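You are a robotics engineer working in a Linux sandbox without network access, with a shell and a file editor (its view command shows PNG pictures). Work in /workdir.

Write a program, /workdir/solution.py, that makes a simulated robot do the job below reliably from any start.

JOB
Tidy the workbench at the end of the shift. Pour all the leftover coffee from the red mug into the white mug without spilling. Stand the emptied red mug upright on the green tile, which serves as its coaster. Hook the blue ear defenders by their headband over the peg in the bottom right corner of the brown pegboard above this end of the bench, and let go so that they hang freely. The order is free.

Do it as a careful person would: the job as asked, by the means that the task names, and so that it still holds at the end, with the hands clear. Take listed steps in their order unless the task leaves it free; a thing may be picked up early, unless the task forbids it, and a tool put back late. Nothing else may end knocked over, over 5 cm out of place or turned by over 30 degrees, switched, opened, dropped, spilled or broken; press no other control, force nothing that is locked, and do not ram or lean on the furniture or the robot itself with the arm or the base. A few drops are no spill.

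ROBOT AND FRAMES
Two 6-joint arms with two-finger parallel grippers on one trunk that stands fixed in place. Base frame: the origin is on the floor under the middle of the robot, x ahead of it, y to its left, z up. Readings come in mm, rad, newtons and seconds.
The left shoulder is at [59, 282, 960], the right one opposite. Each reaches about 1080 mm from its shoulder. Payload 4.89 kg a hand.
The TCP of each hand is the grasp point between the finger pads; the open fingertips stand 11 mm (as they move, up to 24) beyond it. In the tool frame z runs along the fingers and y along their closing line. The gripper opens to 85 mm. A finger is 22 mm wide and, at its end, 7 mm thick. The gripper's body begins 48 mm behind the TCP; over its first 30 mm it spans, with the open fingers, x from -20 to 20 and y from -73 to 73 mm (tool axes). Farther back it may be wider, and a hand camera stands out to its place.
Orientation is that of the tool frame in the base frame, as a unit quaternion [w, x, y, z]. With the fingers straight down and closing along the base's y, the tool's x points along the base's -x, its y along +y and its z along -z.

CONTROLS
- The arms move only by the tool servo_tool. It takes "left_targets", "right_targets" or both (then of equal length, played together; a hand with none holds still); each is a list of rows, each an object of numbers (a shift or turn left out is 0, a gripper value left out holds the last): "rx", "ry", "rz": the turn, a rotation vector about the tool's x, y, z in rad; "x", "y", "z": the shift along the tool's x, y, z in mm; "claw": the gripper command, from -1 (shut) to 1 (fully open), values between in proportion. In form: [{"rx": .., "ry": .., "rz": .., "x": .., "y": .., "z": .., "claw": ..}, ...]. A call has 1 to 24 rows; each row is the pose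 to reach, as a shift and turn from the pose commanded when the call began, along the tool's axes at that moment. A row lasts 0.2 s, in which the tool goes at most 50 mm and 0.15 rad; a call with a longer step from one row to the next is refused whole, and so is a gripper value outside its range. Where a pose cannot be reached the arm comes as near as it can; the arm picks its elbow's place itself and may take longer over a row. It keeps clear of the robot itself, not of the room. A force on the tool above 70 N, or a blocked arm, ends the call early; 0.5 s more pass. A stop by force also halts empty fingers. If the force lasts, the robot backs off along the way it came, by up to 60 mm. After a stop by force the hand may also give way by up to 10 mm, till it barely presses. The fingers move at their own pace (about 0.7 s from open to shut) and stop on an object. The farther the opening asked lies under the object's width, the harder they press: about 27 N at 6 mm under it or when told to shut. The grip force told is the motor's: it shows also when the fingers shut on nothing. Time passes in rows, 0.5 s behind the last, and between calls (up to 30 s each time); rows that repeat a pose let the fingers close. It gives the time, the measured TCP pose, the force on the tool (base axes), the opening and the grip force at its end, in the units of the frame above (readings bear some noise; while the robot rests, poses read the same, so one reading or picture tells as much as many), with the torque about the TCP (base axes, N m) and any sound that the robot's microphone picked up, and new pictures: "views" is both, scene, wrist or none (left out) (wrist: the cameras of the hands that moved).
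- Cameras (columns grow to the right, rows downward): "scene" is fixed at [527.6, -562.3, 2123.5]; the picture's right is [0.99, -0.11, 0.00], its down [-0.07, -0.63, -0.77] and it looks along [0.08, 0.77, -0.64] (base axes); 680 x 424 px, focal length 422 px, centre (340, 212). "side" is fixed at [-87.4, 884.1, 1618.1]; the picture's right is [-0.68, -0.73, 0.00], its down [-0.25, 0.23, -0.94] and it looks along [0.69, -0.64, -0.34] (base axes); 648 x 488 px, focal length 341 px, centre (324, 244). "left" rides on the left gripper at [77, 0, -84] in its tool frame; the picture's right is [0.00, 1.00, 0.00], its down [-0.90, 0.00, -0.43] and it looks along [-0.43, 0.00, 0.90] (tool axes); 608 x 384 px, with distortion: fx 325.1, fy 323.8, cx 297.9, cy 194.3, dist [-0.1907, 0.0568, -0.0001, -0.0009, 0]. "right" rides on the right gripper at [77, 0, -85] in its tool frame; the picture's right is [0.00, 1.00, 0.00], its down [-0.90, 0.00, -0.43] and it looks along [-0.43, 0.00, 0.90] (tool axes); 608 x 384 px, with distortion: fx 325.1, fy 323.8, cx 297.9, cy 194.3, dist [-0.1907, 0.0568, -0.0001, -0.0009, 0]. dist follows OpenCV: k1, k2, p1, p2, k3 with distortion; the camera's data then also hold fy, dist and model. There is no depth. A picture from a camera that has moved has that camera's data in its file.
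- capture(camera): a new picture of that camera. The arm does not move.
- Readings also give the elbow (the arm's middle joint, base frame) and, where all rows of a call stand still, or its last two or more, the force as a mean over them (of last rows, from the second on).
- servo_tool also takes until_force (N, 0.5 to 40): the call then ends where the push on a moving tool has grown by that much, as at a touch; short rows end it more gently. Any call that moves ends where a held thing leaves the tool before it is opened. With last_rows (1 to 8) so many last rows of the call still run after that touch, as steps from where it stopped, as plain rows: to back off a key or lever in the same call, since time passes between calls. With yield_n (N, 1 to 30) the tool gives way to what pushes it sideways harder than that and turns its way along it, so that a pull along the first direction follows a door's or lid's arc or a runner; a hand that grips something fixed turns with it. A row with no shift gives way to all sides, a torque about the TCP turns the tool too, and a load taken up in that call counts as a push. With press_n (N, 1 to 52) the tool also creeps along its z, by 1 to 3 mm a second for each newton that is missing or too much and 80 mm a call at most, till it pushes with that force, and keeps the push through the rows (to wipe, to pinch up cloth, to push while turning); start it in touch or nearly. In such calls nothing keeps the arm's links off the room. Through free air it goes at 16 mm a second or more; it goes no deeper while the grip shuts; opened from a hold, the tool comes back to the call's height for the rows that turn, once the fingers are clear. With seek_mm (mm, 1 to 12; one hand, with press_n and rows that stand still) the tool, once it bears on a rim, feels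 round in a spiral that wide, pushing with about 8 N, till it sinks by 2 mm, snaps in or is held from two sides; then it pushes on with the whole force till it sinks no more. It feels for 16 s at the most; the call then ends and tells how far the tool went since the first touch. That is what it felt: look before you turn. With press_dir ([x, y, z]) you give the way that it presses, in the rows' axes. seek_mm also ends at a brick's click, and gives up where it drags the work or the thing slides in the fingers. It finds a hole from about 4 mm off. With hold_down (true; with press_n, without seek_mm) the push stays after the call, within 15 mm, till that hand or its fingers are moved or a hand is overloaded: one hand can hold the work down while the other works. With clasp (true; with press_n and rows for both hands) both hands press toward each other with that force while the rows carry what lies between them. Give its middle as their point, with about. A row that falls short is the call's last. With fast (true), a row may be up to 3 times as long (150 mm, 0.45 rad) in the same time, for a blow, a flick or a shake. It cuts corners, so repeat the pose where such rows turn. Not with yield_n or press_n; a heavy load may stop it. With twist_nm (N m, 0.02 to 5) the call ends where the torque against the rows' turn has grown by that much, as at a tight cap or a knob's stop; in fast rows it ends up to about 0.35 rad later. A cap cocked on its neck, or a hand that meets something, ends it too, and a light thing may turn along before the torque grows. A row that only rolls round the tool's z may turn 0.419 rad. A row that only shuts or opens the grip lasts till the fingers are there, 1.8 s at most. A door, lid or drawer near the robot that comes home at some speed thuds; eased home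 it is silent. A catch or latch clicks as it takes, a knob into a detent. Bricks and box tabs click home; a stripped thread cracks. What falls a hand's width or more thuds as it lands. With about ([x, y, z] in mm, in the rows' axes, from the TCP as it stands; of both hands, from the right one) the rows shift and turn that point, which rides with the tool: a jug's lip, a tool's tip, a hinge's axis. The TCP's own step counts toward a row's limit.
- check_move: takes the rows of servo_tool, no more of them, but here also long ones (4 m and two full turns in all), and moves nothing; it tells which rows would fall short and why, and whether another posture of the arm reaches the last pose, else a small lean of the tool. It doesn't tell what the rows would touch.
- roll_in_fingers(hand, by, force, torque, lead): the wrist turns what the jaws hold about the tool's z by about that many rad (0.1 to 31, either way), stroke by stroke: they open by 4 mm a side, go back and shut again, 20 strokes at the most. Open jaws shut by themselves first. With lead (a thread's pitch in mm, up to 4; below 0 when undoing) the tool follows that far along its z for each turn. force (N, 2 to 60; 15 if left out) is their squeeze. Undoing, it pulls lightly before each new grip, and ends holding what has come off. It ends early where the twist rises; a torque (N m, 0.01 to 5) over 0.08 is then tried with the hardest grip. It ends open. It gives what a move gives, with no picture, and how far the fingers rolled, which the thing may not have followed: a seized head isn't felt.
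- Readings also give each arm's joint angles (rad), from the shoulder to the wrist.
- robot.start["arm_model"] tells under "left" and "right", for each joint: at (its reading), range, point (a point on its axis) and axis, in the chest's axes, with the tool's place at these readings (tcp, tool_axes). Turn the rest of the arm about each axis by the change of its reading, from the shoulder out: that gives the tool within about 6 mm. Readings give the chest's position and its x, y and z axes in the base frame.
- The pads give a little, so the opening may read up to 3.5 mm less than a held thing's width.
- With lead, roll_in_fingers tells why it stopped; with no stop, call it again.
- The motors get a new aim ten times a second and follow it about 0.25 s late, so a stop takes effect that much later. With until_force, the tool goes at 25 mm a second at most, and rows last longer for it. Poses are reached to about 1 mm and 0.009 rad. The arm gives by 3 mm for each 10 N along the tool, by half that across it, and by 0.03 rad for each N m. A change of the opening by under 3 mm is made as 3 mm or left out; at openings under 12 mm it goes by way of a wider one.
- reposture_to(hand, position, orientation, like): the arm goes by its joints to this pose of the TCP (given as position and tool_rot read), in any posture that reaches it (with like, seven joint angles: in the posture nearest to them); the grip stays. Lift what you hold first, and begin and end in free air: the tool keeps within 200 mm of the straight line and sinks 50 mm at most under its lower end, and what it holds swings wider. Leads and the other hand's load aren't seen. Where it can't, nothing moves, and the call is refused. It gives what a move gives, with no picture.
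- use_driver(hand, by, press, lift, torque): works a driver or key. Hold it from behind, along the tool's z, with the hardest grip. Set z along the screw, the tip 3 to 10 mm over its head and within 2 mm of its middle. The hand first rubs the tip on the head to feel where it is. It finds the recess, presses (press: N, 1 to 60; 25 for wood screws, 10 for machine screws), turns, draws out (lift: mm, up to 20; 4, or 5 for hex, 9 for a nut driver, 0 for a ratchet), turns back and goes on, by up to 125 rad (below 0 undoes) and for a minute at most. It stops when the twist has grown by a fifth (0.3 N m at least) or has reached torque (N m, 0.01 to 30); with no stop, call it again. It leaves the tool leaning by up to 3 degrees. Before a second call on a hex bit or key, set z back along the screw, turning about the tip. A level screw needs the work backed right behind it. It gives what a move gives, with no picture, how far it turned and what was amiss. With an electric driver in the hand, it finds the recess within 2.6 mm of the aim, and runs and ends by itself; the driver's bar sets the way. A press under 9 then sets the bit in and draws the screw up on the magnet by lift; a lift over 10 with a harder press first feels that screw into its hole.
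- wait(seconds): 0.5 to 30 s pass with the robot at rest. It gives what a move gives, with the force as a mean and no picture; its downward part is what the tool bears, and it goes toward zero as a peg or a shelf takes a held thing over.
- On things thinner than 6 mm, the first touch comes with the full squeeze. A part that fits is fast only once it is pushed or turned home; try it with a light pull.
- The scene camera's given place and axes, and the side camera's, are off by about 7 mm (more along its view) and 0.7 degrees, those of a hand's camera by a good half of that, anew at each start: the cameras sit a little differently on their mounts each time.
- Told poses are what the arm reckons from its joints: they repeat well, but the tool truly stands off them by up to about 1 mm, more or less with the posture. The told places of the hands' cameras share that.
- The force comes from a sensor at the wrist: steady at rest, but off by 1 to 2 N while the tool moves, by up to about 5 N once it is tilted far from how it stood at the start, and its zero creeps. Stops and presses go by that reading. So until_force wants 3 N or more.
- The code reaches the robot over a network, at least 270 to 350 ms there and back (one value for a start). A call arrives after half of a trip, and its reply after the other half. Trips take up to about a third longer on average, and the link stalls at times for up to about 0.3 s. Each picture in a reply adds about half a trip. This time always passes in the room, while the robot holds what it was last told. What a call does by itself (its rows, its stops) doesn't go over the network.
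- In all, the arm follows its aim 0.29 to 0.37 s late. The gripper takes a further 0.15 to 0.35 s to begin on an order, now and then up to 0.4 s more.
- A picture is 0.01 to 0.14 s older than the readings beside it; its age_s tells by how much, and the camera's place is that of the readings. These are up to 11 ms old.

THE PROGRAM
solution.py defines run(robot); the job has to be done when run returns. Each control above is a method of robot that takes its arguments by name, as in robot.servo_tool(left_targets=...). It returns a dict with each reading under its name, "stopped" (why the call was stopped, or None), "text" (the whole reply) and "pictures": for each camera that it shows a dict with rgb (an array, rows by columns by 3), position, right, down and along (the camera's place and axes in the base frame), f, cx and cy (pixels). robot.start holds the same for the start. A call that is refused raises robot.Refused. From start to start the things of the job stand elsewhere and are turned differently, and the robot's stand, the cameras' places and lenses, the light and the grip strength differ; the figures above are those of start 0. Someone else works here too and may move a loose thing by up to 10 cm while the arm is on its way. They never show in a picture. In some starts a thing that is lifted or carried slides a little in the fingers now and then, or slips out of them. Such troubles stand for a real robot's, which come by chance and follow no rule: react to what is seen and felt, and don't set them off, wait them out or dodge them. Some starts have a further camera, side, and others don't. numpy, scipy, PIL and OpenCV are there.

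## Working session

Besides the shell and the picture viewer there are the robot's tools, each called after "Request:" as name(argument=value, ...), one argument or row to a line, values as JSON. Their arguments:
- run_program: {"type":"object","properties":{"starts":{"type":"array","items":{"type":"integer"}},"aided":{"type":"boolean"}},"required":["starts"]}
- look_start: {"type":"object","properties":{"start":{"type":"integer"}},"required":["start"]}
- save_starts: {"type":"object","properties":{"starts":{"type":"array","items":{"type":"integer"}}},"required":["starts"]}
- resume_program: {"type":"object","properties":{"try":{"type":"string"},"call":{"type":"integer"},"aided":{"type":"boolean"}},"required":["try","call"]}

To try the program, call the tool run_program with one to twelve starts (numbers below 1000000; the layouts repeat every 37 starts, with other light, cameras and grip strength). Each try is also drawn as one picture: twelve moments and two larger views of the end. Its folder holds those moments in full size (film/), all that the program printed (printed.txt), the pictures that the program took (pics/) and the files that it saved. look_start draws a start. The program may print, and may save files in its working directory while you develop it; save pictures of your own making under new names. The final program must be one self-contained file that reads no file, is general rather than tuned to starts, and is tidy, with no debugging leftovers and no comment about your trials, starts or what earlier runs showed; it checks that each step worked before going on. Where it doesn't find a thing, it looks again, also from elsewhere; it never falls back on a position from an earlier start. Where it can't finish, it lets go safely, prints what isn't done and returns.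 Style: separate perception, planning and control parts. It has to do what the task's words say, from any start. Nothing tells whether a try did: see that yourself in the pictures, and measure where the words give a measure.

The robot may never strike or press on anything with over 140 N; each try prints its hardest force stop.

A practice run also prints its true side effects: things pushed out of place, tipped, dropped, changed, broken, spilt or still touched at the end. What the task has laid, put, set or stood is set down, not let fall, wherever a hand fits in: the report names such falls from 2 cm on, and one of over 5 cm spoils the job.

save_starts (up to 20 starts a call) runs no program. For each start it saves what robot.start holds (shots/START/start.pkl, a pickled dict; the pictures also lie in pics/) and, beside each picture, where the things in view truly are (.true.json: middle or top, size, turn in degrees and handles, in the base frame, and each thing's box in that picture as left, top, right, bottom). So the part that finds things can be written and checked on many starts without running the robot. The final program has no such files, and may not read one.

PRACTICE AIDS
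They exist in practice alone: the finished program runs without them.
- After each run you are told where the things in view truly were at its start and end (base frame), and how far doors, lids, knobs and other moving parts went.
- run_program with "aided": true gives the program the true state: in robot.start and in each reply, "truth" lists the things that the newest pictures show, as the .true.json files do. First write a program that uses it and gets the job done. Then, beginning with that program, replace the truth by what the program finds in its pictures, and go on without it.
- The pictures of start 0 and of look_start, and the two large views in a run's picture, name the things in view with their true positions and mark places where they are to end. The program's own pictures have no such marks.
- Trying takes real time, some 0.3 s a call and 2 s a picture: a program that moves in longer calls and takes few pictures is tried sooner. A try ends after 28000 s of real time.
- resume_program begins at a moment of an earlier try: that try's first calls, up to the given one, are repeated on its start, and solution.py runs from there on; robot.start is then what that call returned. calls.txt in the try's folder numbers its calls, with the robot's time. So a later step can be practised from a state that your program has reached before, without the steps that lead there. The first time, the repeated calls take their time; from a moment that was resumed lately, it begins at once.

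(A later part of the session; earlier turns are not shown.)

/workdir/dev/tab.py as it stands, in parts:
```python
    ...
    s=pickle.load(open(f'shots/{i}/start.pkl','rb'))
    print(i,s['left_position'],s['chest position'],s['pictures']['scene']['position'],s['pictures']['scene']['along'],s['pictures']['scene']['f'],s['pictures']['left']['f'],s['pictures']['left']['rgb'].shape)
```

View /tmp/m1.png

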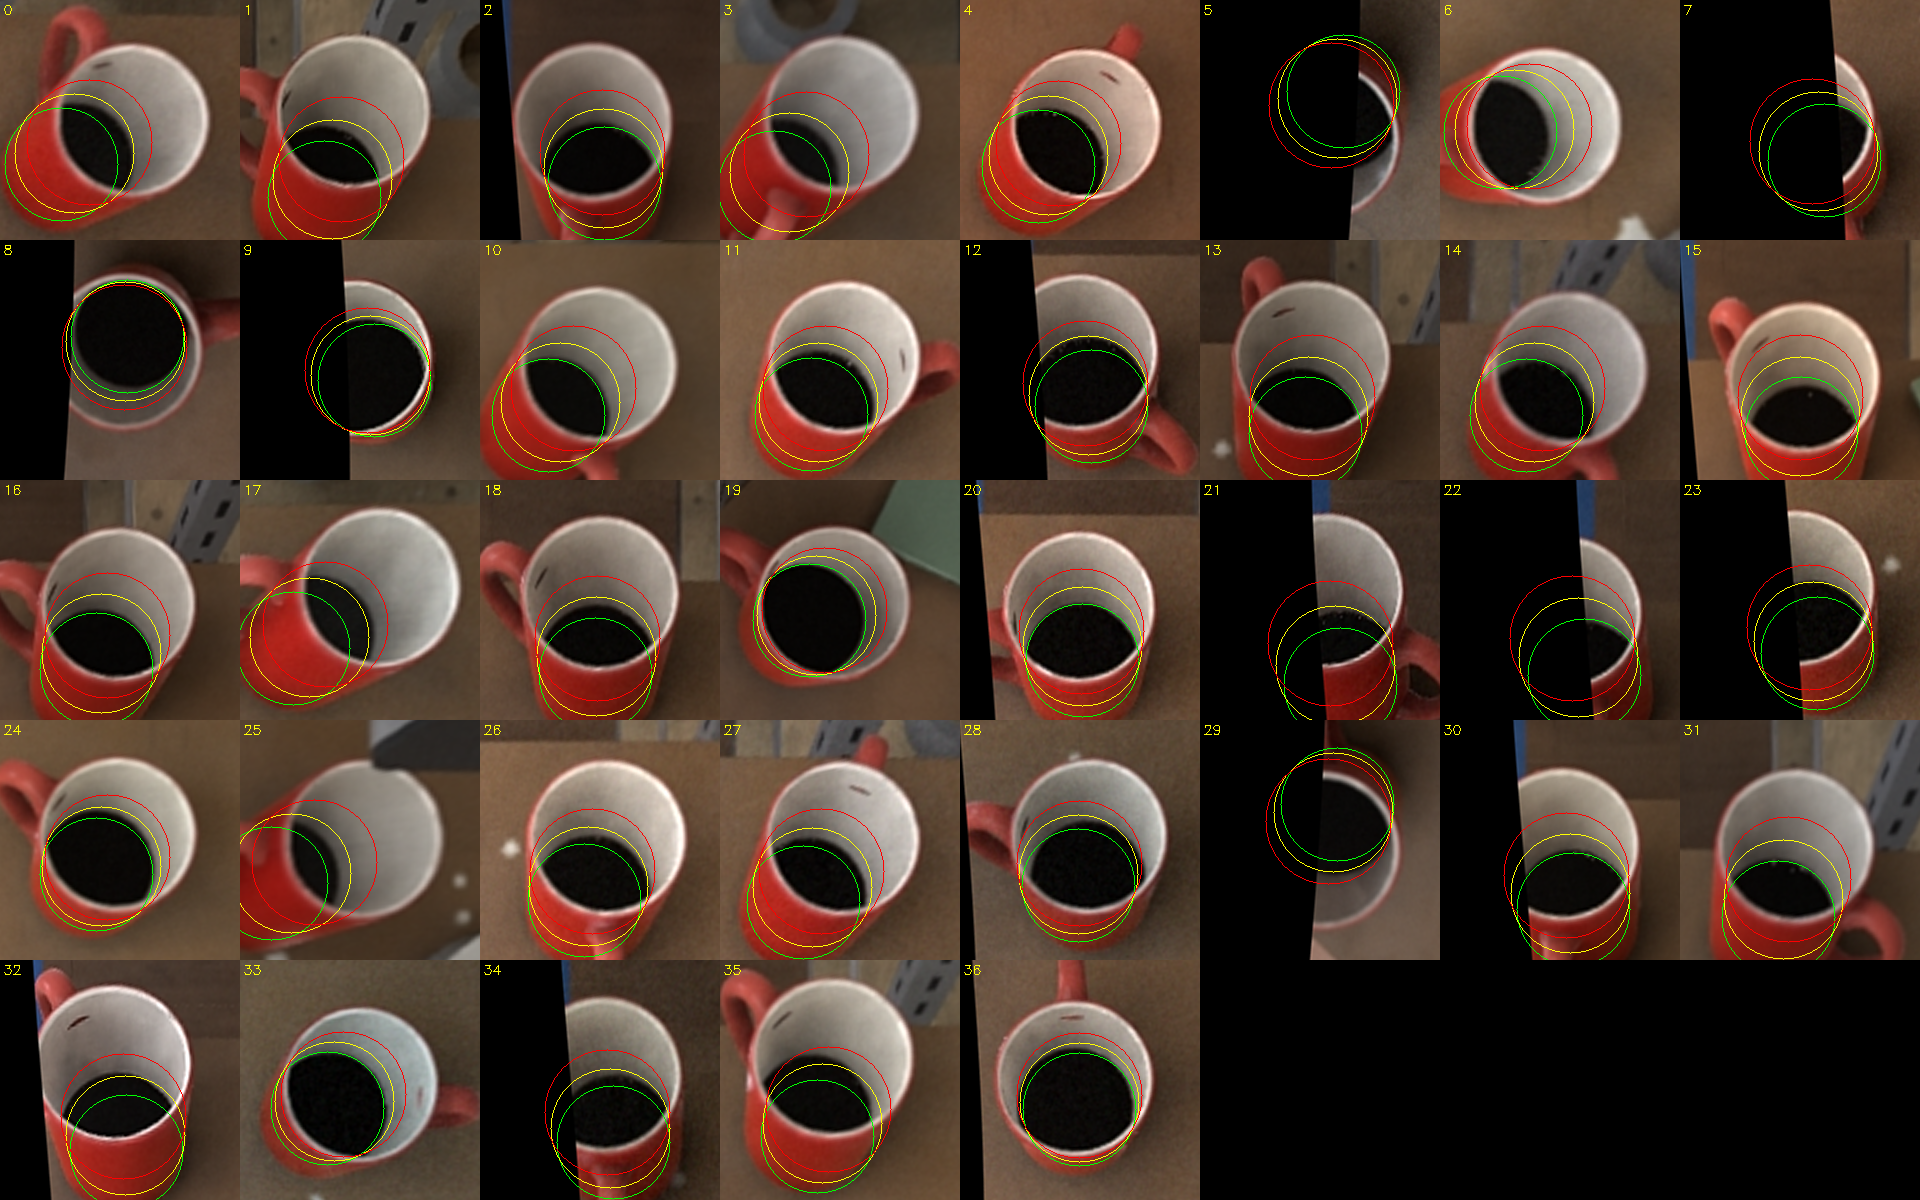

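```bash
mkdir -p /workdir/dev/parts; cd /workdir/dev/parts; cat > 0_head.py <<'E'
"""Tidy the workbench: hang up the ear defenders, pour the coffee, stand the red mug on its tile.

The parts, in order: geometry, shapes of the robot and the things, perception, planning, control
and the job itself. Lengths are in mm and angles in degrees, except joint angles and rotation
vectors (rad). A pose is a 4 x 4 matrix, in the base frame unless said otherwise.
"""
from collections import namedtuple
from itertools import product

import cv2
import numpy as np
from numpy.linalg import inv, norm
from scipy.spatial.transform import Rotation, Slerp


class Setback(Exception):
    """A step did not work out; it may be tried again."""


# ======================================================================================
# Geometry
# ======================================================================================

X, Y, Z = np.eye(3)


def unit(vectors):
    return vectors / (norm(vectors, axis=-1, keepdims=True) + 1e-12)


def dot(a, b):
    return (a * b).sum(-1)


def outward(degrees):
    """Level unit vectors with these headings."""
    angle = np.radians(degrees)
    return np.stack([np.cos(angle), np.sin(angle), np.zeros_like(angle)], -1)


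def heading(vectors):
    return np.degrees(np.arctan2(vectors[..., 1], vectors[..., 0]))


def wrapped(degrees):
    return (degrees + 180) % 360 - 180


def shift(offsets):
    offsets = np.asarray(offsets, float)
    poses = np.tile(np.eye(4), offsets.shape[:-1] + (1, 1))
    poses[..., :3, 3] = offsets
    return poses


def spin(rotvecs):
    poses = shift(np.zeros_like(rotvecs))
    matrices = Rotation.from_rotvec(rotvecs.reshape(-1, 3)).as_matrix()
    poses[..., :3, :3] = matrices.reshape(rotvecs.shape[:-1] + (3, 3))
    return poses


def turn(axis, degrees):
    return spin(np.radians(degrees)[..., None] * axis)


def frame(x_axis, z_axis, origin=(0, 0, 0)):
    """The pose with this z axis whose x axis lies nearest to the given one."""
    z_axis = unit(np.asarray(z_axis, float))
    y_axis = unit(np.cross(z_axis, x_axis))
    poses = shift(np.zeros_like(y_axis) + origin)
    poses[..., :3, 0], poses[..., :3, 1], poses[..., :3, 2] = np.cross(y_axis, z_axis), y_axis, z_axis
    return poses


def placed(poses, points):
    """Points given in the frames of the poses, in the frame that the poses are given in."""
    return np.atleast_2d(points) @ poses[..., :3, :3].swapaxes(-1, -2) + poses[..., None, :3, 3]


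def spot(poses):
    return poses[..., :3, 3]


def rotvec(poses):
    return Rotation.from_matrix(poses[..., :3, :3]).as_rotvec()


def apart(a, b):
    """Distance and angle between poses."""
    return norm(spot(a) - spot(b), axis=-1), np.degrees(norm(rotvec(inv(a) @ b), axis=-1))


def between(a, b, shares):
    """Poses on the straight way from a to b."""
    poses = a @ spin(shares[:, None] * rotvec(inv(a) @ b))
    poses[:, :3, 3] = spot(a) + shares[:, None] * (spot(b) - spot(a))
    return poses


def corners(low, high):
    return np.array(list(product(*zip(low, high))), float)


E
cat > 1_shapes.py <<'E'
# ======================================================================================
# Shapes of the robot, the workplace and the things
# ======================================================================================

RED, WHITE, TILE, DEFENDERS = "red mug", "white mug", "green tile", "ear defenders"

# A mug's frame: origin in the middle of its foot, x toward the handle, z up.
MUG_RADIUS, MUG_HEIGHT = 39.0, 95.0
# The tile's frame: origin in the middle of its underside, x along its length.
TILE_SIZE = np.array([150.0, 75.0, 8.0])
# The ear defenders' frame: origin between the cups, x from cup to cup, y toward the headband.
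CUP_AXES = np.array([49.0, 41.0])       # half length and half width of a cup
CUP_MIDDLE = 35.5                       # from the origin to the middle of a cup
CUP_THICKNESS = 51.0
BAND_APEX, BAND_RADIUS = 137.0, 51.0    # of the headband's inner face
BAND_DROOP = 9.5                        # slope toward the headband where they lie flat
# The peg's frame: origin on the board at the height of the prongs, x into the wall, z up.
PLATE_SIZE = np.array([35.0, 27.0])     # the peg's back plate
PRONG_DROP = 7.0                        # from the plate's middle down to the top of the prongs
PRONG_REACH, PRONG_TIP = 52.0, 20.0     # how far the prongs stand out and their tips stand up

# The room's frame: origin on the floor under the pegboard's bottom right corner, x into the wall.
BENCH_TOP = 860.0
BENCH_AREA = np.array([[-700.0, -265.0], [0.0, 430.0]])     # the end of the bench that is tidied
FURNITURE = np.array([                                      # low and high corners
    [[0, -3000, 0], [300, 3000, 3000]],                     # wall and pegboard
    [[-690, -255, 0], [0, 3000, BENCH_TOP]],                # bench
    [[-45, -105, 0], [0, 3000, 1100]],                      # cable trunking
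    [[-75, 210, 0], [0, 290, 1065]],                        # socket
    [[-95, 172, 1395], [0, 3000, 1432]],                    # ledge on the pegboard
    [[-70, 215, 1432], [0, 3000, 3000]],                    # tools on the pegboard
    [[-420, -3000, 0], [0, -370, 1205]],                    # rack
    [[-420, -3000, 0], [0, -620, 3000]],                    # what stands on and hangs over it
    [[-380, 440, 0], [-130, 660, 1010]],                    # the next work place
    [[-640, 720, 0], [0, 3000, 1700]],                      # machines
], float)
PEG_SPACE = np.array([[[-55, 40, 1580], [0, 120, 1640]]], float)
BENCH_CLUTTER = np.array([[[-690, -255, 0], [0, 3000, BENCH_TOP + MUG_HEIGHT - 10]]], float)
TRUNK = np.array([[[-200, -560, 0], [145, 560, 810]], [[-150, -90, 0], [70, 90, 1900]]], float)

# The hand camera's frame in the tool frame: x to the picture's right, y down, z along the view.
CAMERA_MOUNT = frame(Y, [-0.4304, 0, 0.9026], [77, 0, -84.5])
FULL_OPENING = 85.0


def balls(radius, centres):
    centres = np.reshape(centres, (-1, 3))
    return np.c_[centres, np.full(len(centres), radius)]


def placed_balls(poses, shape):
    centres = placed(poses, shape[:, :3])
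    return np.concatenate([centres, np.zeros_like(centres[..., :1]) + shape[:, 3:]], -1)


def hand_balls(opening):
    """Balls (x, y, z, radius) that cover the gripper and its camera, in the tool frame."""
    half = opening / 2
    finger = np.vstack([balls(11, [[0, half + 4, 8], [0, half + 6, -10]]),
                        balls(17, [0, half + 14, -28]), balls(22, [0, half / 2 + 31, -52])])
    return np.vstack([finger, finger * [1, -1, 1, 1], balls(43, [[0, 0, -92], [0, 0, -135]]),
                      balls(32, [85, 0, -96]), balls(24, [[55, 0, -112], [-48, 0, -96]])])


MUG_BALLS = np.vstack([
    balls(39, [40 * Z, 56 * Z]),
    balls(11, 30 * outward(np.arange(0, 360, 30)) + 85 * Z),
    balls(11, 28 * outward(np.arange(0, 360, 45)) + 11 * Z),
    balls(10, [[50, 0, 77], [63, 0, 71], [69, 0, 57], [67, 0, 42], [59, 0, 29], [48, 0, 21]])])
BAND_ARC = outward(np.linspace(-10, 190, 9)) * (BAND_RADIUS + 3) + (BAND_APEX - BAND_RADIUS) * Y
DEFENDER_BALLS = np.vstack([
    balls(41, [[x, y, 0] for x in (-22, 22) for y in (-10, 10)]),
    balls(20, [[x, y, z] for x in (-42, 42) for y, z in ((-27, 0), (27, 0), (0, -20), (0, 20))]),
    balls(18, BAND_ARC)])
SOLIDS = {RED: MUG_BALLS, WHITE: MUG_BALLS, DEFENDERS: DEFENDER_BALLS}

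# A thing in the hand; grasp is the tool's pose in the thing's frame.
Load = namedtuple("Load", "name grasp")


def resting(name, x, y, yaw):
    """The pose of a thing that stands or lies on the bench."""
    pose = shift([x, y, BENCH_TOP]) @ turn(Z, yaw)
    return pose @ shift(CUP_AXES[1] * Z) @ turn(X, -BAND_DROOP) if name == DEFENDERS else pose


E
cat > 3_plan.py <<'E'
# ======================================================================================
# Planning
# ======================================================================================

MARGIN = 15.0           # kept from the furniture
LIFT = 118.0            # takes a thing over all else on the bench
CUP_OPENING = 61.0      # leaves room for one finger between the cups
PEEK_PITCH = 58.0       # the tool's slope when it looks past the mug that it holds
POUR_FROM, POUR_TO = 45.0, 106.0

# Poses of the tool that belong together, the way to the first, and what was chosen for them.
Plan = namedtuple("Plan", "route poses choice")


class Arm:
    """Closed-form kinematics of one arm, with the elbow up and the wrist unflipped."""

    UPPER, FORE, WRIST_OFFSET, WRIST_LINK, HAND = 425.0, 392.0, 134.0, 100.0, 242.0

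    def __init__(self, side, start):
        model = start["arm_model"][side]
        self.sign = 1.0 if side == "left" else -1.0
        self.base = np.add(start["chest position"], model["point"][0])
        self.limits = np.delete(model["range"], 2, axis=0).T

    def _plane(self, swing):
        """The direction in which the arm reaches, and the one across it toward the trunk."""
        ahead = outward(np.degrees(swing))
        return ahead, self.sign * np.cross(ahead, Z)

    def links(self, joints):
        """Tool poses, and balls that cover the arm, from the shoulder to the wrist."""
        ahead, across = self._plane(-self.sign * joints[:, 0])

        def leaning(angle):
            return np.sin(angle)[:, None] * ahead + np.cos(angle)[:, None] * Z

        wrist_angle = joints[:, 1] + joints[:, 2] - joints[:, 3]
        link = leaning(wrist_angle + np.pi / 2)
        pointing = np.cos(joints[:, 4:5]) * across - np.sin(joints[:, 4:5]) * leaning(wrist_angle)
        upper = self.UPPER * leaning(joints[:, 1])
        fore = self.FORE * leaning(joints[:, 1] + joints[:, 2])
        elbow = self.base + upper
        knuckle = elbow + fore + self.WRIST_OFFSET * across
        wrist = knuckle + self.WRIST_LINK * link
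        tools = frame(-link, pointing, wrist + self.HAND * pointing)
        tools = tools @ spin(-self.sign * joints[:, 5:6] * Z)
        parts = [(self.base + 138 * across + share * upper, 66) for share in (0, 0.25, 0.5, 0.75, 1)]
        parts += [(elbow + share * fore, 52) for share in np.linspace(0, 1, 7)]
        parts += [(knuckle - 65 * across, 50), (knuckle - 15 * link, 55), (knuckle + 45 * link, 48),
                  (wrist - 15 * pointing, 55), (wrist + 55 * pointing, 46)]
        return tools, np.stack([balls(radius, centres) for centres, radius in parts], 1)

    def solve(self, tools):
        """Joint angles for tool poses, and how far (rad) they keep from limits and singular postures."""
        pointing = tools[:, :3, 2]
        wrist = spot(tools) - self.HAND * pointing - self.base
        radius = norm(wrist[:, :2], axis=1)
        sidestep = np.arcsin(np.minimum(self.WRIST_OFFSET / radius, 1))
        swing = np.radians(heading(wrist)) + self.sign * sidestep
        ahead, across = self._plane(swing)
        bend = np.arccos(np.clip(dot(across, pointing), -1, 1))
        wrist_angle = np.arctan2(-dot(pointing, ahead), -pointing[:, 2])
        link = np.cos(wrist_angle)[:, None] * ahead - np.sin(wrist_angle)[:, None] * Z
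        knuckle = wrist - self.WRIST_LINK * link
        reach, height = dot(knuckle, ahead), knuckle[:, 2]
        cosine = (reach ** 2 + height ** 2 - self.UPPER ** 2 - self.FORE ** 2) / (2 * self.UPPER * self.FORE)
        elbow = np.arccos(np.clip(cosine, -1, 1))
        shoulder = np.arctan2(reach, height) - np.arctan2(
            self.FORE * np.sin(elbow), self.UPPER + self.FORE * np.cos(elbow))
        nod = (shoulder + elbow - wrist_angle + 1.3) % (2 * np.pi) - 1.3
        roll = np.arctan2(dot(tools[:, :3, 0], np.cross(link, pointing)), -dot(tools[:, :3, 0], link))
        joints = np.stack([-self.sign * swing, shoulder, elbow, nod, bend, -self.sign * roll], 1)
        slack = np.min([(joints - self.limits[0]).min(1) - 0.01, (self.limits[1] - joints).min(1) - 0.01,
                        np.sin(bend) - 0.28, elbow - 0.2, 0.95 - sidestep], axis=0)
        return joints, slack


def box_gap(spheres, boxes):
    """Least distance from each set of balls to the boxes."""
    centres = spheres[:, :, None, :3]
    excess = np.maximum(boxes[:, 0] - centres, centres - boxes[:, 1])
    distance = norm(np.maximum(excess, 0), axis=-1) + np.minimum(excess.max(-1), 0)
    return (distance - spheres[:, :, 3:]).min((1, 2))


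def ball_gap(spheres, others):
    """Least distance from each set of balls to other balls."""
    a, b = spheres[..., :3], others[..., :3]
    square = dot(a, a)[..., None] + dot(b, b)[..., None, :] - 2 * a @ b.swapaxes(-1, -2)
    return (np.sqrt(np.maximum(square, 0)) - spheres[..., 3:] - others[..., None, :, 3]).min((1, 2))


def travel(joints, others):
    """A measure of the effort to go between postures."""
    steps = abs(joints - others) * [2, 2, 1.5, 1, 1, 0.7]
    return steps.max(-1) + 0.2 * steps.sum(-1)


def pitched(pitch):
    """The tool pointing along x and down by this much, with its camera on top."""
    return turn(Y, pitch) @ frame(Z, X)


def aimed(eyes, target, picture_down, above=6.0):
    """Tool poses whose camera sees the target from these places, so far above the picture's middle."""
    along = target - np.asarray(eyes, float)
    return frame(np.cross(picture_down, along), along, eyes) @ turn(X, -above) @ inv(CAMERA_MOUNT)


def mug_grasps():
    """Side grasps whose fingers and body clear the handle, each with a penalty."""
    front, behind = (45, 38, 52, 25, 10), (145, 160, 175)
    for pitch, height, short, headings, penalty in (
            (30, 60, 5, front, 0), (45, 64, 3, front + behind[1:], 1), (58, 65, 0, front + behind, 2.5)):
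        for off, sign in product(headings, (1, -1)):
            grasp = turn(Z, sign * off) @ shift(height * Z) @ pitched(pitch) @ shift(-short * Z)
            yield grasp, penalty + (1.5 if off in behind else 0.03 * abs(off - 45))


def cup_grasps():
    """Grasps of one ear cup from above, with the camera away from the headband, each with a penalty."""
    for side, tilt, twist in product((-1, 1), (20, 12, 28), (0, 4, -4, 7, -7)):
        grasp = shift([side * CUP_MIDDLE, 0, 18]) @ turn(Z, twist) @ turn(X, tilt) @ frame(-Y, -Z)
        yield grasp, 0.05 * abs(tilt - 20) + 0.6 * abs(twist)


def mug_approach(mug, grasp):
    """Tool poses from above and behind a mug to the grasp."""
    tool = mug @ grasp
    back = -0.57 * outward(heading(tool[..., :3, 2])) + 0.82 * Z
    return np.stack([shift(distance * back) @ tool for distance in (95, 60, 30, 0)], -3)


def cup_approach(defenders, grasp):
    return defenders @ grasp @ shift(np.outer((95, 60, 30, 0), -Z))


def pouring(white, grasp, direction, lip, tilts):
    """Tool poses that tip the held mug toward a direction, its lip staying over the white mug.

    lip is the heading of the pouring lip in the held mug's frame.
    """
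    height = np.interp(tilts, (0, 28, 45, 55, 68, 80), (112, 100, 46, 34, 24, 21))
    over = shift(np.outer(height + MUG_HEIGHT, Z) - 10 * X)
    tipped = turn(Y, tilts) @ shift([-MUG_RADIUS, 0, -MUG_HEIGHT]) @ turn(Z, -lip) @ grasp
    return shift(spot(white)) @ turn(Z, direction)[..., None, :, :] @ over @ tipped


def presenting(peg, lean, skew):
    """The ear defenders with their cups on the board and the headband, leaning in, over the peg."""
    cups = [-CUP_AXES[1], 0, PRONG_TIP + 26 - BAND_APEX]
    return peg @ shift(cups) @ turn(Z, skew) @ turn(Y, lean) @ frame(-Y, -X)


class Planner:
    """Chooses reachable poses and ways for one arm that keep clear of everything known."""

    BULGES = sorted(product((0, 60, 130, 220), (0, -90, -180, 90), (0, 110, -110)), key=norm)

    def __init__(self, arm, things):
        self.arm = arm
        self.things = things
        self.room = None
        self.other_arm = np.zeros((0, 4))

    # ---- what is free

    def check(self, tools, load=None, opening=FULL_OPENING, touch=(), extra=()):
        """Joint angles, their slack and the clearance, for tool poses.

        touch names what may be touched: things, or the load to let it meet the furniture.
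        extra lists more boxes to keep out of.
        """
        joints, slack = self.arm.solve(tools)
        gap = np.full(len(tools), -np.inf)
        reached = slack > -0.1
        if not reached.any():
            return joints, slack, gap
        arm = self.arm.links(joints[reached])[1]
        hand = placed_balls(tools[reached], hand_balls(opening))
        laden = hand
        if load:
            carried = placed_balls(tools[reached] @ inv(load.grasp), SOLIDS[load.name])
            laden = np.concatenate([hand, carried], 1)
        moving = np.concatenate([arm[:, 5:], laden], 1)
        gaps = [ball_gap(laden, arm[:, :12]), ball_gap(arm[:, 14:], arm[:, :5]),
                box_gap(moving, TRUNK) - MARGIN]
        if len(self.other_arm):
            gaps.append(ball_gap(moving, self.other_arm) - 2 * MARGIN)
        solids = [placed_balls(pose, SOLIDS[name]) for name, pose in self.things.items()
                  if name in SOLIDS and name not in touch and not (load and name == load.name)]
        if solids:
            gaps.append(2 * ball_gap(moving, np.vstack(solids)) - 6)
        if self.room is not None:
            body = np.concatenate([arm, hand if load and load.name in touch else laden], 1)
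            body[..., :3] = placed(inv(self.room), body[..., :3])
            gaps.append(box_gap(body, np.concatenate([FURNITURE, *extra])) - MARGIN)
        gap[reached] = np.min(gaps, axis=0)
        return joints, slack, gap

    def rate(self, sequences, **conditions):
        """The cost of each sequence of poses (infinite if it can't be run), and its joint angles."""
        count, length = sequences.shape[:2]
        joints, slack, gap = self.check(sequences.reshape(-1, 4, 4), **conditions)
        joints = joints.reshape(count, length, 6)
        slack, gap = slack.reshape(count, length).min(1), gap.reshape(count, length).min(1)
        jump = abs(np.diff(joints, axis=1, prepend=joints[:, :1])).max((1, 2))
        cost = np.clip(20 - gap, 0, 20) / 8 + np.clip(0.15 - slack, 0, 1) * 12
        return np.where((slack > 0) & (gap > 0) & (jump < 1.2), cost, np.inf), joints

    def route(self, start, goal, load=None, opening=FULL_OPENING):
        """Tool poses from start to goal, over all that is on the bench; a held mug stays level."""
        shares = np.linspace(0, 1, 80)
        if load and load.name == RED:
            swing = wrapped(heading(goal[:3, 1]) - heading(start[:3, 1]))
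            ways = []
            for angle in (swing, swing - np.copysign(360, swing)):
                way = turn(Z, angle * shares) @ between(start, turn(Z, -angle) @ goal, shares)
                way[:, :3, 3] = spot(between(start, goal, shares))
                ways.append(way)
        else:
            ends = self.arm.solve(np.stack([start, goal]))[0]
            ways = [self.arm.links(np.linspace(*ends, len(shares)))[0], between(start, goal, shares)]
        for way, (up, ahead, left) in product(ways, self.BULGES):
            path = shift(np.outer(np.sin(np.pi * shares), [ahead, left, up])) @ way
            joints, slack = self.arm.solve(path)
            if slack.min() < min(0, slack[0]) - 0.005 or abs(np.diff(joints, axis=0)).max() > 0.25:
                continue
            gap = self.check(path, load, opening, extra=(BENCH_CLUTTER, PEG_SPACE))[2]
            if gap.min() > min(0, gap[0], gap[-1]) - 1:
                return path
        return None

    def _best(self, what, start, sequences, costs, choices, **conditions):
        """The cheapest sequence to whose first pose there is a route."""
        costs = costs + travel(self.arm.solve(sequences[:, 0])[0], self.arm.solve(start[None])[0])
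        for index in np.argsort(costs)[:12]:
            if np.isfinite(costs[index]):
                route = self.route(start, sequences[index, 0], **conditions)
                if route is not None:
                    return Plan(route, sequences[index], choices[index])
        raise Setback(f"there is no clear way to {what}")

    # ---- looking

    def reach(self, start, tools, penalties=0.0, **conditions):
        """A plan to the handiest of these poses."""
        costs = self.rate(tools[:, None], extra=(BENCH_CLUTTER, PEG_SPACE), **conditions)[0] + penalties
        return self._best("a viewpoint", start, tools[:, None], costs, tools, **conditions)

    def look_down(self, start, target, distance, **conditions):
        """A plan to see a place on the bench from as nearly overhead as is handy."""
        roll, lean = np.array(list(product(range(0, 360, 20), (0, 12, -12, 24, -24, 36, -36)))).T
        slant = turn(Z, roll) @ turn(Y, lean)
        tools = aimed(target + distance * slant[:, :3, 2], target, slant[:, :3, 0])
        return self.reach(start, tools, 0.15 * abs(lean), **conditions)

    def peek(self, start, target, load):
        """A plan to see a place on the bench over the rim of the held mug."""
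        direction, height = np.array(list(product(range(0, 360, 15), (305, 345)))).T
        rise = BENCH_TOP + height - target[2]
        eyes = target + rise[:, None] * (Z - outward(direction) / np.tan(np.radians(63)))
        tools = turn(Z, direction) @ pitched(PEEK_PITCH)
        tools = shift(eyes - spot(tools @ CAMERA_MOUNT)) @ tools
        return self.reach(start, tools, 0.01 * height, load=load, opening=2 * MUG_RADIUS)

    # ---- the ear defenders

    def _hangs(self, peg, grasp):
        choices = list(product((17, 12, 22, 8), (0, 6, -6, 12, -12)))
        out = -peg[:3, 0]
        steps = shift([100 * out, 40 * out, -8 * out, 6 * out - 60 * Z, 90 * out - 45 * Z])
        sequences = np.stack([steps @ presenting(peg, *choice) @ grasp for choice in choices])
        costs = self.rate(sequences, load=Load(DEFENDERS, grasp), opening=CUP_OPENING, touch=[DEFENDERS])[0]
        return sequences, costs + [0.15 * abs(lean - 17) + 0.2 * abs(skew) for lean, skew in choices], choices

    def hang(self, start, peg, load):
        """A plan to a place in front of the peg; the choice is the lean and skew to present at."""
        return self._best("the peg", start, *self._hangs(peg, load.grasp), load=load, opening=CUP_OPENING)

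    def pick_defenders(self, start, peg):
        """A plan to a grasp, its choice, with which they can be hung."""
        grasps, penalties = zip(*cup_grasps())
        sequences = np.stack([cup_approach(self.things[DEFENDERS], grasp) for grasp in grasps])
        lifted = np.concatenate([sequences, shift(LIFT * Z) @ sequences[:, -1:]], 1)
        costs = self.rate(lifted, opening=CUP_OPENING, touch=[DEFENDERS])[0] + penalties
        for index in np.flatnonzero(np.isfinite(costs)):
            costs[index] += self._hangs(peg, grasps[index])[1].min()
        return self._best("the ear defenders", start, sequences, costs, grasps, opening=CUP_OPENING)

    # ---- the mug

    def _pours(self, grasp):
        approach = heading(grasp[:3, 2])
        offsets = [off for off in (0, 20, -20, 40, -40) if abs(wrapped(approach + off)) > 34]
        directions = np.arange(0, 360, 15)
        tilts = np.array([0, 20, 35, 47, 60, 72, 84, 95, POUR_TO + 4])
        sequences = np.concatenate([pouring(self.things[WHITE], grasp, directions, approach + off, tilts)
                                    for off in offsets])
        costs, joints = self.rate(sequences, load=Load(RED, grasp), opening=2 * MUG_RADIUS)
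        costs += 0.06 * abs(np.repeat(offsets, len(directions))) + 0.3 * travel(joints[:, 0], joints[:, -1])
        return sequences, costs, [(to, approach + off) for off, to in product(offsets, directions)]

    def _stands(self, foot, grasp):
        yaws = np.arange(0, 360, 10) - heading(grasp[:3, 2])
        mugs = shift(foot) @ turn(Z, yaws)
        down = shift(np.outer((LIFT, 60, 0), Z)) @ (mugs @ grasp)[:, None]
        costs = self.rate(down, load=Load(RED, grasp), touch=[RED])[0]
        return down, np.maximum(costs, self.rate(mug_approach(mugs, grasp), touch=[RED])[0]), yaws

    def pour(self, start, load):
        """A plan to a place over the white mug; the choice is the direction and lip to pour with."""
        return self._best("pour", start, *self._pours(load.grasp), load=load, opening=2 * MUG_RADIUS)

    def stand(self, start, foot, load):
        """A plan to a place over the point where the held mug is to stand."""
        return self._best("stand the mug", start, *self._stands(foot, load.grasp),
                          load=load, opening=2 * MUG_RADIUS)

    def pick_mug(self, start, to_pour):
        """A plan to a grasp, its choice, that serves for the pouring, if any, and for the tile."""
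        grasps, penalties = zip(*mug_grasps())
        sequences = mug_approach(self.things[RED], np.stack(grasps))
        lifted = np.concatenate([sequences, shift(LIFT * Z) @ sequences[:, -1:]], 1)
        costs, joints = self.rate(lifted, touch=[RED])
        costs += penalties
        coaster = placed(self.things[TILE], TILE_SIZE[2] * Z)[0]
        for index in np.flatnonzero(np.isfinite(costs)):
            stages = [self._pours(grasps[index])] if to_pour else []
            total, last = np.zeros(1), joints[index, -1:]
            for poses, stage_costs, _ in stages + [self._stands(coaster, grasps[index])]:
                first = self.arm.solve(poses[:, 0])[0]
                total = (total + 0.6 * travel(first[:, None], last)).min(1) + stage_costs
                last = first
            costs[index] += total.min()
        return self._best("the red mug", start, sequences, costs, grasps)


E
cd /workdir; cat > dev/plantest.py <<'E'
import sys,json,pickle,time,types
import numpy as np
src=''.join(open(f'/workdir/dev/parts/{n}.py').read() for n in('0_head','1_shapes','3_plan'))
exec(compile(src,'sol','exec'))
def truth(things):
    o={};mugs=[t for t in things if t['name']=='mug']
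    for n,m in zip((RED,WHITE),mugs):
        c=np.array(m['centre'])-19*outward(m['yaw']);o[n]=resting(n,c[0],c[1],m['yaw'])
    for t in things:
        if t['name']=='subway tile':o[TILE]=resting(TILE,*t['centre'][:2],t['yaw'])
        if t['name']=='ear defenders':
            c=np.array(t['centre'])-46*outward(t['yaw']+90);o[DEFENDERS]=resting(DEFENDERS,c[0],c[1],t['yaw'])
        if 'hook' in t['name']:
            peg=shift(t['top'])@turn(Z,t['yaw']+90)@shift([28,0,0])
    room=peg@shift([0,-80,-1602])
    return o,peg,room
def test(i,rng=None,verbose=True):
    s=pickle.load(open(f'/workdir/shots/{i}/start.pkl','rb'))
    th,peg,room=truth(json.load(open(f'/workdir/shots/{i}/pics/000_scene.true.json'))['things'])
    moved=''
    if rng is not None:
        for _ in range(100):
            n=list(th)[rng.integers(4)];T=shift(rng.uniform(40,100)*outward(rng.uniform(0,360)))@th[n]
            T=shift(spot(T))@turn(Z,rng.uniform(-30,30))@shift(-spot(T))@T
            l=spot(inv(room)@T)
            if -650<l[0]<-90 and l[1]>-215 and all(norm(spot(T)[:2]-spot(P)[:2])>130 for k,P in th.items() if k!=n):th[n]=T;moved=n;break
    side='left' if peg[1,3]>0 else 'right';arm=Arm(side,s);P=Planner(arm,th);P.room=room
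    oth=Arm('right' if side=='left' else 'left',s);home=lambda a:shift([330,400*a.sign,1330])@frame(-X,-Z)
    P.other_arm=np.vstack([oth.links(oth.solve(home(oth)[None])[0])[1][0],placed_balls(home(oth),hand_balls(85))])
    cur=home(arm);out=[];t0=time.time()
    def rows(p,v=30,w=5):
        d,a=apart(p.route[:-1],p.route[1:]);return int(np.maximum(d/v,a/w).sum())
    def info(p,**k):
        j,sl,g=P.check(p.poses,**k);return f'[s{sl.min():.2f} g{g.min():.0f} r{rows(p)}]'
    try:
        for n in(WHITE,TILE,RED,DEFENDERS):
            p=P.look_down(cur,spot(th[n])+40*Z,280);cur=p.poses[0];c=cur@CAMERA_MOUNT
            out.append(f'{np.degrees(np.arccos(unit(spot(c)-spot(th[n])-40*Z)[2])):.0f}')
        p=P.pick_defenders(cur,peg);G=p.choice;L=Load(DEFENDERS,G)
        out.append(f'ED x{G[0,3]:.0f} g{np.degrees(np.arcsin(G[1,2])):.0f} t{heading(G[:3,1])%180-0:.0f}'+info(p,opening=61,touch=[DEFENDERS]))
        cur=shift(LIFT*Z)@p.poses[-1];p=P.hang(cur,peg,L);out.append(f'hang{p.choice}'+info(p,load=L,opening=61,touch=[DEFENDERS]))
        cur=p.poses[-1];del th[DEFENDERS]
        p=P.look_down(cur,spot(th[RED])+40*Z,280);cur=p.poses[0]
        p=P.pick_mug(cur,True);G=p.choice;L=Load(RED,G)
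        out.append(f'mug p{-np.degrees(np.arcsin(G[2,2])):.0f} o{heading(G[:3,2]):.0f} h{heading(p.poses[-1][:3,2]):.0f}'+info(p,touch=[RED]))
        cur=shift(LIFT*Z)@p.poses[-1]
        p=P.peek(cur,spot(th[WHITE])+95*Z,L);cur=p.poses[0];out.append(f'pk{rows(p)}')
        p=P.pour(cur,L);out.append(f'pour d{wrapped(p.choice[0])} l{p.choice[1]-heading(G[:3,2]):.0f}'+info(p,load=L,opening=78));cur=p.poses[0]
        p=P.peek(cur,spot(th[TILE]),L);cur=p.poses[0];out.append(f'pk{rows(p)}')
        p=P.stand(cur,spot(th[TILE])+8*Z,L);out.append(f'stand h{heading(p.poses[-1][:3,2]):.0f}'+info(p,load=L,touch=[RED]))
        ok=True
    except Setback as e: out.append('FAIL '+str(e));ok=False
    if verbose or not ok:print(i,moved,' '.join(out),f'{time.time()-t0:.0f}s',flush=True)
    return ok
if __name__=='__main__':
    if sys.argv[1]=='rand':
        rng=np.random.default_rng(int(sys.argv[2]));print(sum(test(i,rng,False) for i in range(37)))
    else:
        for i in(range(37) if sys.argv[1]=='all' else map(int,sys.argv[1:])):test(i)
E
OMP_NUM_THREADS=1 timeout 550 python3 dev/plantest.py all
```

```text
0  0 0 0 0 ED x36 g20 t0[s0.45 g25 r8] hang(17, 0)[s0.19 g16 r30] mug p30 o45 h-60[s0.27 g30 r9] pk8 pour d-45 l0[s0.24 g17 r6] pk5 stand h-80[s0.23 g24 r8] 3s
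1  0 0 0 0 ED x36 g20 t0[s0.57 g25 r16] hang(17, 0)[s0.11 g16 r27] mug p30 o45 h-110[s0.28 g30 r8] pk14 pour d-75 l0[s0.27 g19 r6] pk5 stand h-80[s0.24 g28 r5] 3s
2  0 0 0 0 ED x36 g20 t0[s0.66 g25 r32] hang(17, 0)[s0.19 g16 r32] mug p45 o160 h-100[s0.43 g34 r5] pk12 pour d-135 l0[s0.32 g18 r3] pk9 stand h-100[s0.44 g42 r5] 3s
3  0 0 0 0 ED x36 g20 t0[s0.65 g25 r19] hang(17, 0)[s0.11 g16 r19] mug p45 o160 h-83[s0.43 g34 r5] pk10 pour d-105 l0[s0.14 g21 r15] pk6 stand h-70[s0.47 g23 r5] 2s
4  0 0 0 0 ED x36 g20 t0[s0.24 g25 r30] hang(17, 0)[s0.11 g16 r38] mug p30 o-38 h-98[s0.27 g17 r9] pk8 pour d-105 l-20[s0.29 g22 r5] pk7 stand h-80[s0.24 g21 r6] 3s
5  0 0 0 0 ED x36 g12 t0[s0.72 g25 r36] hang(17, 0)[s0.11 g16 r28] mug p30 o45 h165[s0.68 g30 r8] pk11 pour d135 l0[s0.51 g15 r5] pk8 stand h-40[s0.17 g14 r31] 3s
6  0 0 0 0 ED x36 g20 t0[s0.64 g25 r35] hang(17, 0)[s0.23 g16 r31] mug p58 o-52 h115[s0.63 g23 r33] pk8 pour d75 l0[s0.20 g22 r2] pk11 stand h20[s0.39 g17 r5] 2s
7  0 0 0 0 ED x36 g20 t0[s0.53 g25 r19] hang(17, 0)[s0.11 g16 r26] mug p30 o45 h113[s0.62 g22 r12] pk7 pour d135 l0[s0.45 g19 r10] pk18 stand h-140[s0.43 g38 r5] 3s
8  0 0 0 0 FAIL there is no clear way to the ear defenders 0s
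9  0 0 0 0 ED x36 g20 t0[s0.70 g4 r7] hang(17, 0)[s0.19 g16 r24] mug p30 o45 h-133[s0.58 g30 r12] pk11 pour d-75 l0[s0.24 g19 r6] pk5 stand h-110[s0.32 g38 r8] 4s
10  0 0 0 0 ED x36 g20 t0[s0.52 g25 r27] hang(17, 0)[s0.11 g16 r31] mug p45 o-175 h-94[s0.43 g34 r5] pk10 pour d-60 l0[s0.37 g22 r2] pk4 stand h-50[s0.50 g42 r5] 3s
11  0 0 0 0 ED x36 g20 t0[s0.52 g25 r23] hang(17, 0)[s0.11 g16 r30] mug p45 o-52 h-61[s0.45 g34 r6] pk9 pour d-45 l0[s0.22 g22 r6] pk8 stand h-40[s0.29 g18 r5] 3s
12  0 0 0 0 ED x36 g20 t0[s0.60 g25 r17] hang(17, 0)[s0.20 g16 r25] mug p45 o160 h-161[s0.66 g34 r6] pk10 pour d-135 l0[s0.24 g22 r2] pk6 stand h-110[s0.46 g42 r5] 3s
13  0 0 0 0 ED x36 g20 t0[s0.66 g25 r6] hang(17, 0)[s0.11 g16 r19] mug p30 o-45 h-158[s0.59 g30 r14] pk14 pour d-90 l0[s0.31 g16 r5] pk5 stand h-100[s0.23 g38 r5] 3s
14  0 0 0 0 ED x36 g20 t0[s0.51 g25 r23] hang(17, 0)[s0.20 g16 r27] mug p45 o-175 h-109[s0.46 g34 r7] pk11 pour d-105 l0[s0.14 g21 r6] pk3 stand h-90[s0.43 g42 r5] 3s
15  0 0 0 0 ED x36 g12 t0[s0.00 g25 r32] hang(8, 0)[s0.15 g17 r40] mug p30 o45 h-86[s0.22 g30 r8] pk15 pour d-45 l0[s0.26 g19 r8] pk8 stand h-90[s0.22 g38 r6] 3s
16  0 0 0 0 ED x36 g20 t0[s0.44 g25 r7] hang(17, 0)[s0.11 g16 r22] mug p30 o52 h-104[s0.26 g30 r8] pk13 pour d-60 l0[s0.20 g22 r6] pk6 stand h-80[s0.24 g37 r5] 3s
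17  0 0 0 0 ED x36 g20 t0[s0.05 g25 r28] hang(17, 0)[s0.20 g16 r41] mug p30 o52 h-112[s0.35 g30 r10] pk11 pour d-105 l0[s0.37 g16 r6] pk8 FAIL there is no clear way to stand the mug 2s
18  0 0 0 0 ED x36 g20 t0[s0.56 g25 r23] hang(17, 0)[s0.11 g16 r33] mug p45 o52 h-98[s0.43 g34 r5] pk13 pour d-60 l0[s0.33 g23 r6] pk5 stand h-30[s0.15 g26 r5] 3s
19  0 0 0 0 ED x36 g20 t0[s0.70 g25 r32] hang(17, 6)[s0.00 g9 r28] mug p30 o-45 h170[s0.70 g30 r8] pk16 FAIL there is no clear way to pour 4s
20  0 0 0 0 ED x36 g20 t0[s0.63 g25 r16] hang(17, 0)[s0.11 g16 r19] mug p30 o45 h-138[s0.50 g30 r11] pk13 FAIL there is no clear way to pour 2s
21  0 0 0 0 ED x36 g20 t0[s0.44 g25 r8] hang(17, 0)[s0.11 g16 r28] mug p45 o-160 h-136[s0.51 g34 r9] pk8 pour d-165 l0[s0.19 g22 r2] pk12 stand h-110[s0.46 g42 r5] 3s
22  0 0 0 0 ED x36 g20 t0[s0.28 g25 r11] hang(17, 0)[s0.11 g16 r23] mug p45 o160 h-125[s0.48 g34 r5] pk16 pour d-60 l0[s0.27 g23 r3] pk2 stand h-60[s0.53 g22 r5] 3s
23  0 0 0 0 ED x36 g20 t176[s0.04 g24 r31] hang(17, 0)[s0.12 g16 r41] mug p30 o-52 h-161[s0.63 g30 r11] pk14 pour d-105 l0[s0.36 g22 r5] pk5 stand h-110[s0.29 g38 r5] 3s
24  0 0 0 0 ED x36 g20 t0[s0.46 g25 r40] hang(17, 0)[s0.20 g16 r39] mug p45 o52 h-91[s0.44 g28 r5] pk9 pour d-60 l0[s0.36 g23 r3] pk8 stand h-50[s0.53 g42 r5] 4s
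25  0 0 0 0 ED x-36 g20 t0[s0.09 g25 r43] hang(17, 12)[s0.16 g3 r41] mug p45 o52 h-122[s0.53 g11 r10] pk8 pour d-120 l0[s0.18 g13 r2] pk9 stand h-60[s0.54 g23 r5] 2s
26  0 0 0 0 ED x36 g20 t0[s0.62 g25 r18] hang(17, 0)[s0.11 g16 r20] mug p45 o160 h-113[s0.47 g34 r5] pk13 pour d-75 l0[s0.33 g15 r6] pk3 stand h-70[s0.48 g42 r5] 3s
27  0 0 0 0 ED x36 g20 t0[s0.64 g25 r26] hang(17, 0)[s0.11 g16 r25] mug p30 o-45 h-113[s0.33 g17 r8] pk9 pour d-90 l0[s0.30 g18 r5] pk6 stand h-90[s0.22 g18 r6] 2s
28  0 0 0 0 ED x36 g20 t0[s0.35 g25 r13] hang(17, 0)[s0.11 g16 r27] mug p30 o52 h-111[s0.38 g30 r8] pk11 pour d-90 l0[s0.38 g22 r5] pk6 stand h-90[s0.22 g38 r6] 4s
29  0 0 0 0 ED x36 g12 t0[s0.64 g25 r4] hang(17, 0)[s0.10 g16 r25] mug p45 o-52 h-148[s0.71 g34 r8] pk14 pour d-60 l0[s0.41 g22 r3] pk6 stand h-130[s0.60 g31 r8] 3s
30  0 0 0 0 ED x36 g20 t0[s0.61 g24 r14] hang(17, 0)[s0.11 g16 r25] mug p45 o160 h-106[s0.44 g34 r5] pk18 pour d-45 l0[s0.20 g18 r6] pk3 stand h-70[s0.47 g42 r5] 3s
31  0 0 0 0 ED x36 g20 t0[s0.65 g25 r20] hang(17, 0)[s0.11 g16 r29] mug p45 o-160 h-127[s0.50 g34 r7] pk10 pour d-135 l0[s0.25 g23 r2] pk6 stand h-110[s0.45 g42 r5] 4s
32  0 0 0 0 ED x36 g20 t0[s0.67 g25 r15] hang(17, 0)[s0.11 g16 r25] mug p30 o45 h-77[s0.22 g30 r9] pk10 pour d-45 l0[s0.30 g17 r6] pk6 stand h-60[s0.41 g38 r5] 4s
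33  0 0 0 0 ED x36 g20 t0[s0.38 g25 r6] hang(17, 0)[s0.20 g16 r27] mug p30 o-52 h-48[s0.21 g30 r10] pk6 pour d-60 l0[s0.19 g14 r8] pk5 stand h-90[s0.22 g37 r8] 3s
34  0 0 0 0 ED x-36 g12 t0[s0.06 g25 r27] hang(17, 6)[s0.14 g0 r37] mug p45 o160 h-113[s0.46 g34 r5] pk10 pour d-120 l-40[s0.31 g23 r4] pk4 stand h-30[s0.19 g16 r6] 2s
35  0 0 0 0 ED x36 g20 t0[s0.38 g25 r21] hang(17, 0)[s0.20 g16 r24] mug p30 o52 h-80[s0.22 g30 r8] pk10 pour d-90 l0[s0.32 g14 r10] pk6 stand h-80[s0.22 g31 r7] 4s
36  0 0 0 0 ED x36 g20 t0[s0.35 g25 r8] hang(17, 0)[s0.11 g16 r23] mug p30 o-52 h-144[s0.61 g30 r10] pk12 pour d-90 l0[s0.31 g22 r5] pk5 stand h-100[s0.25 g38 r5] 4s
```

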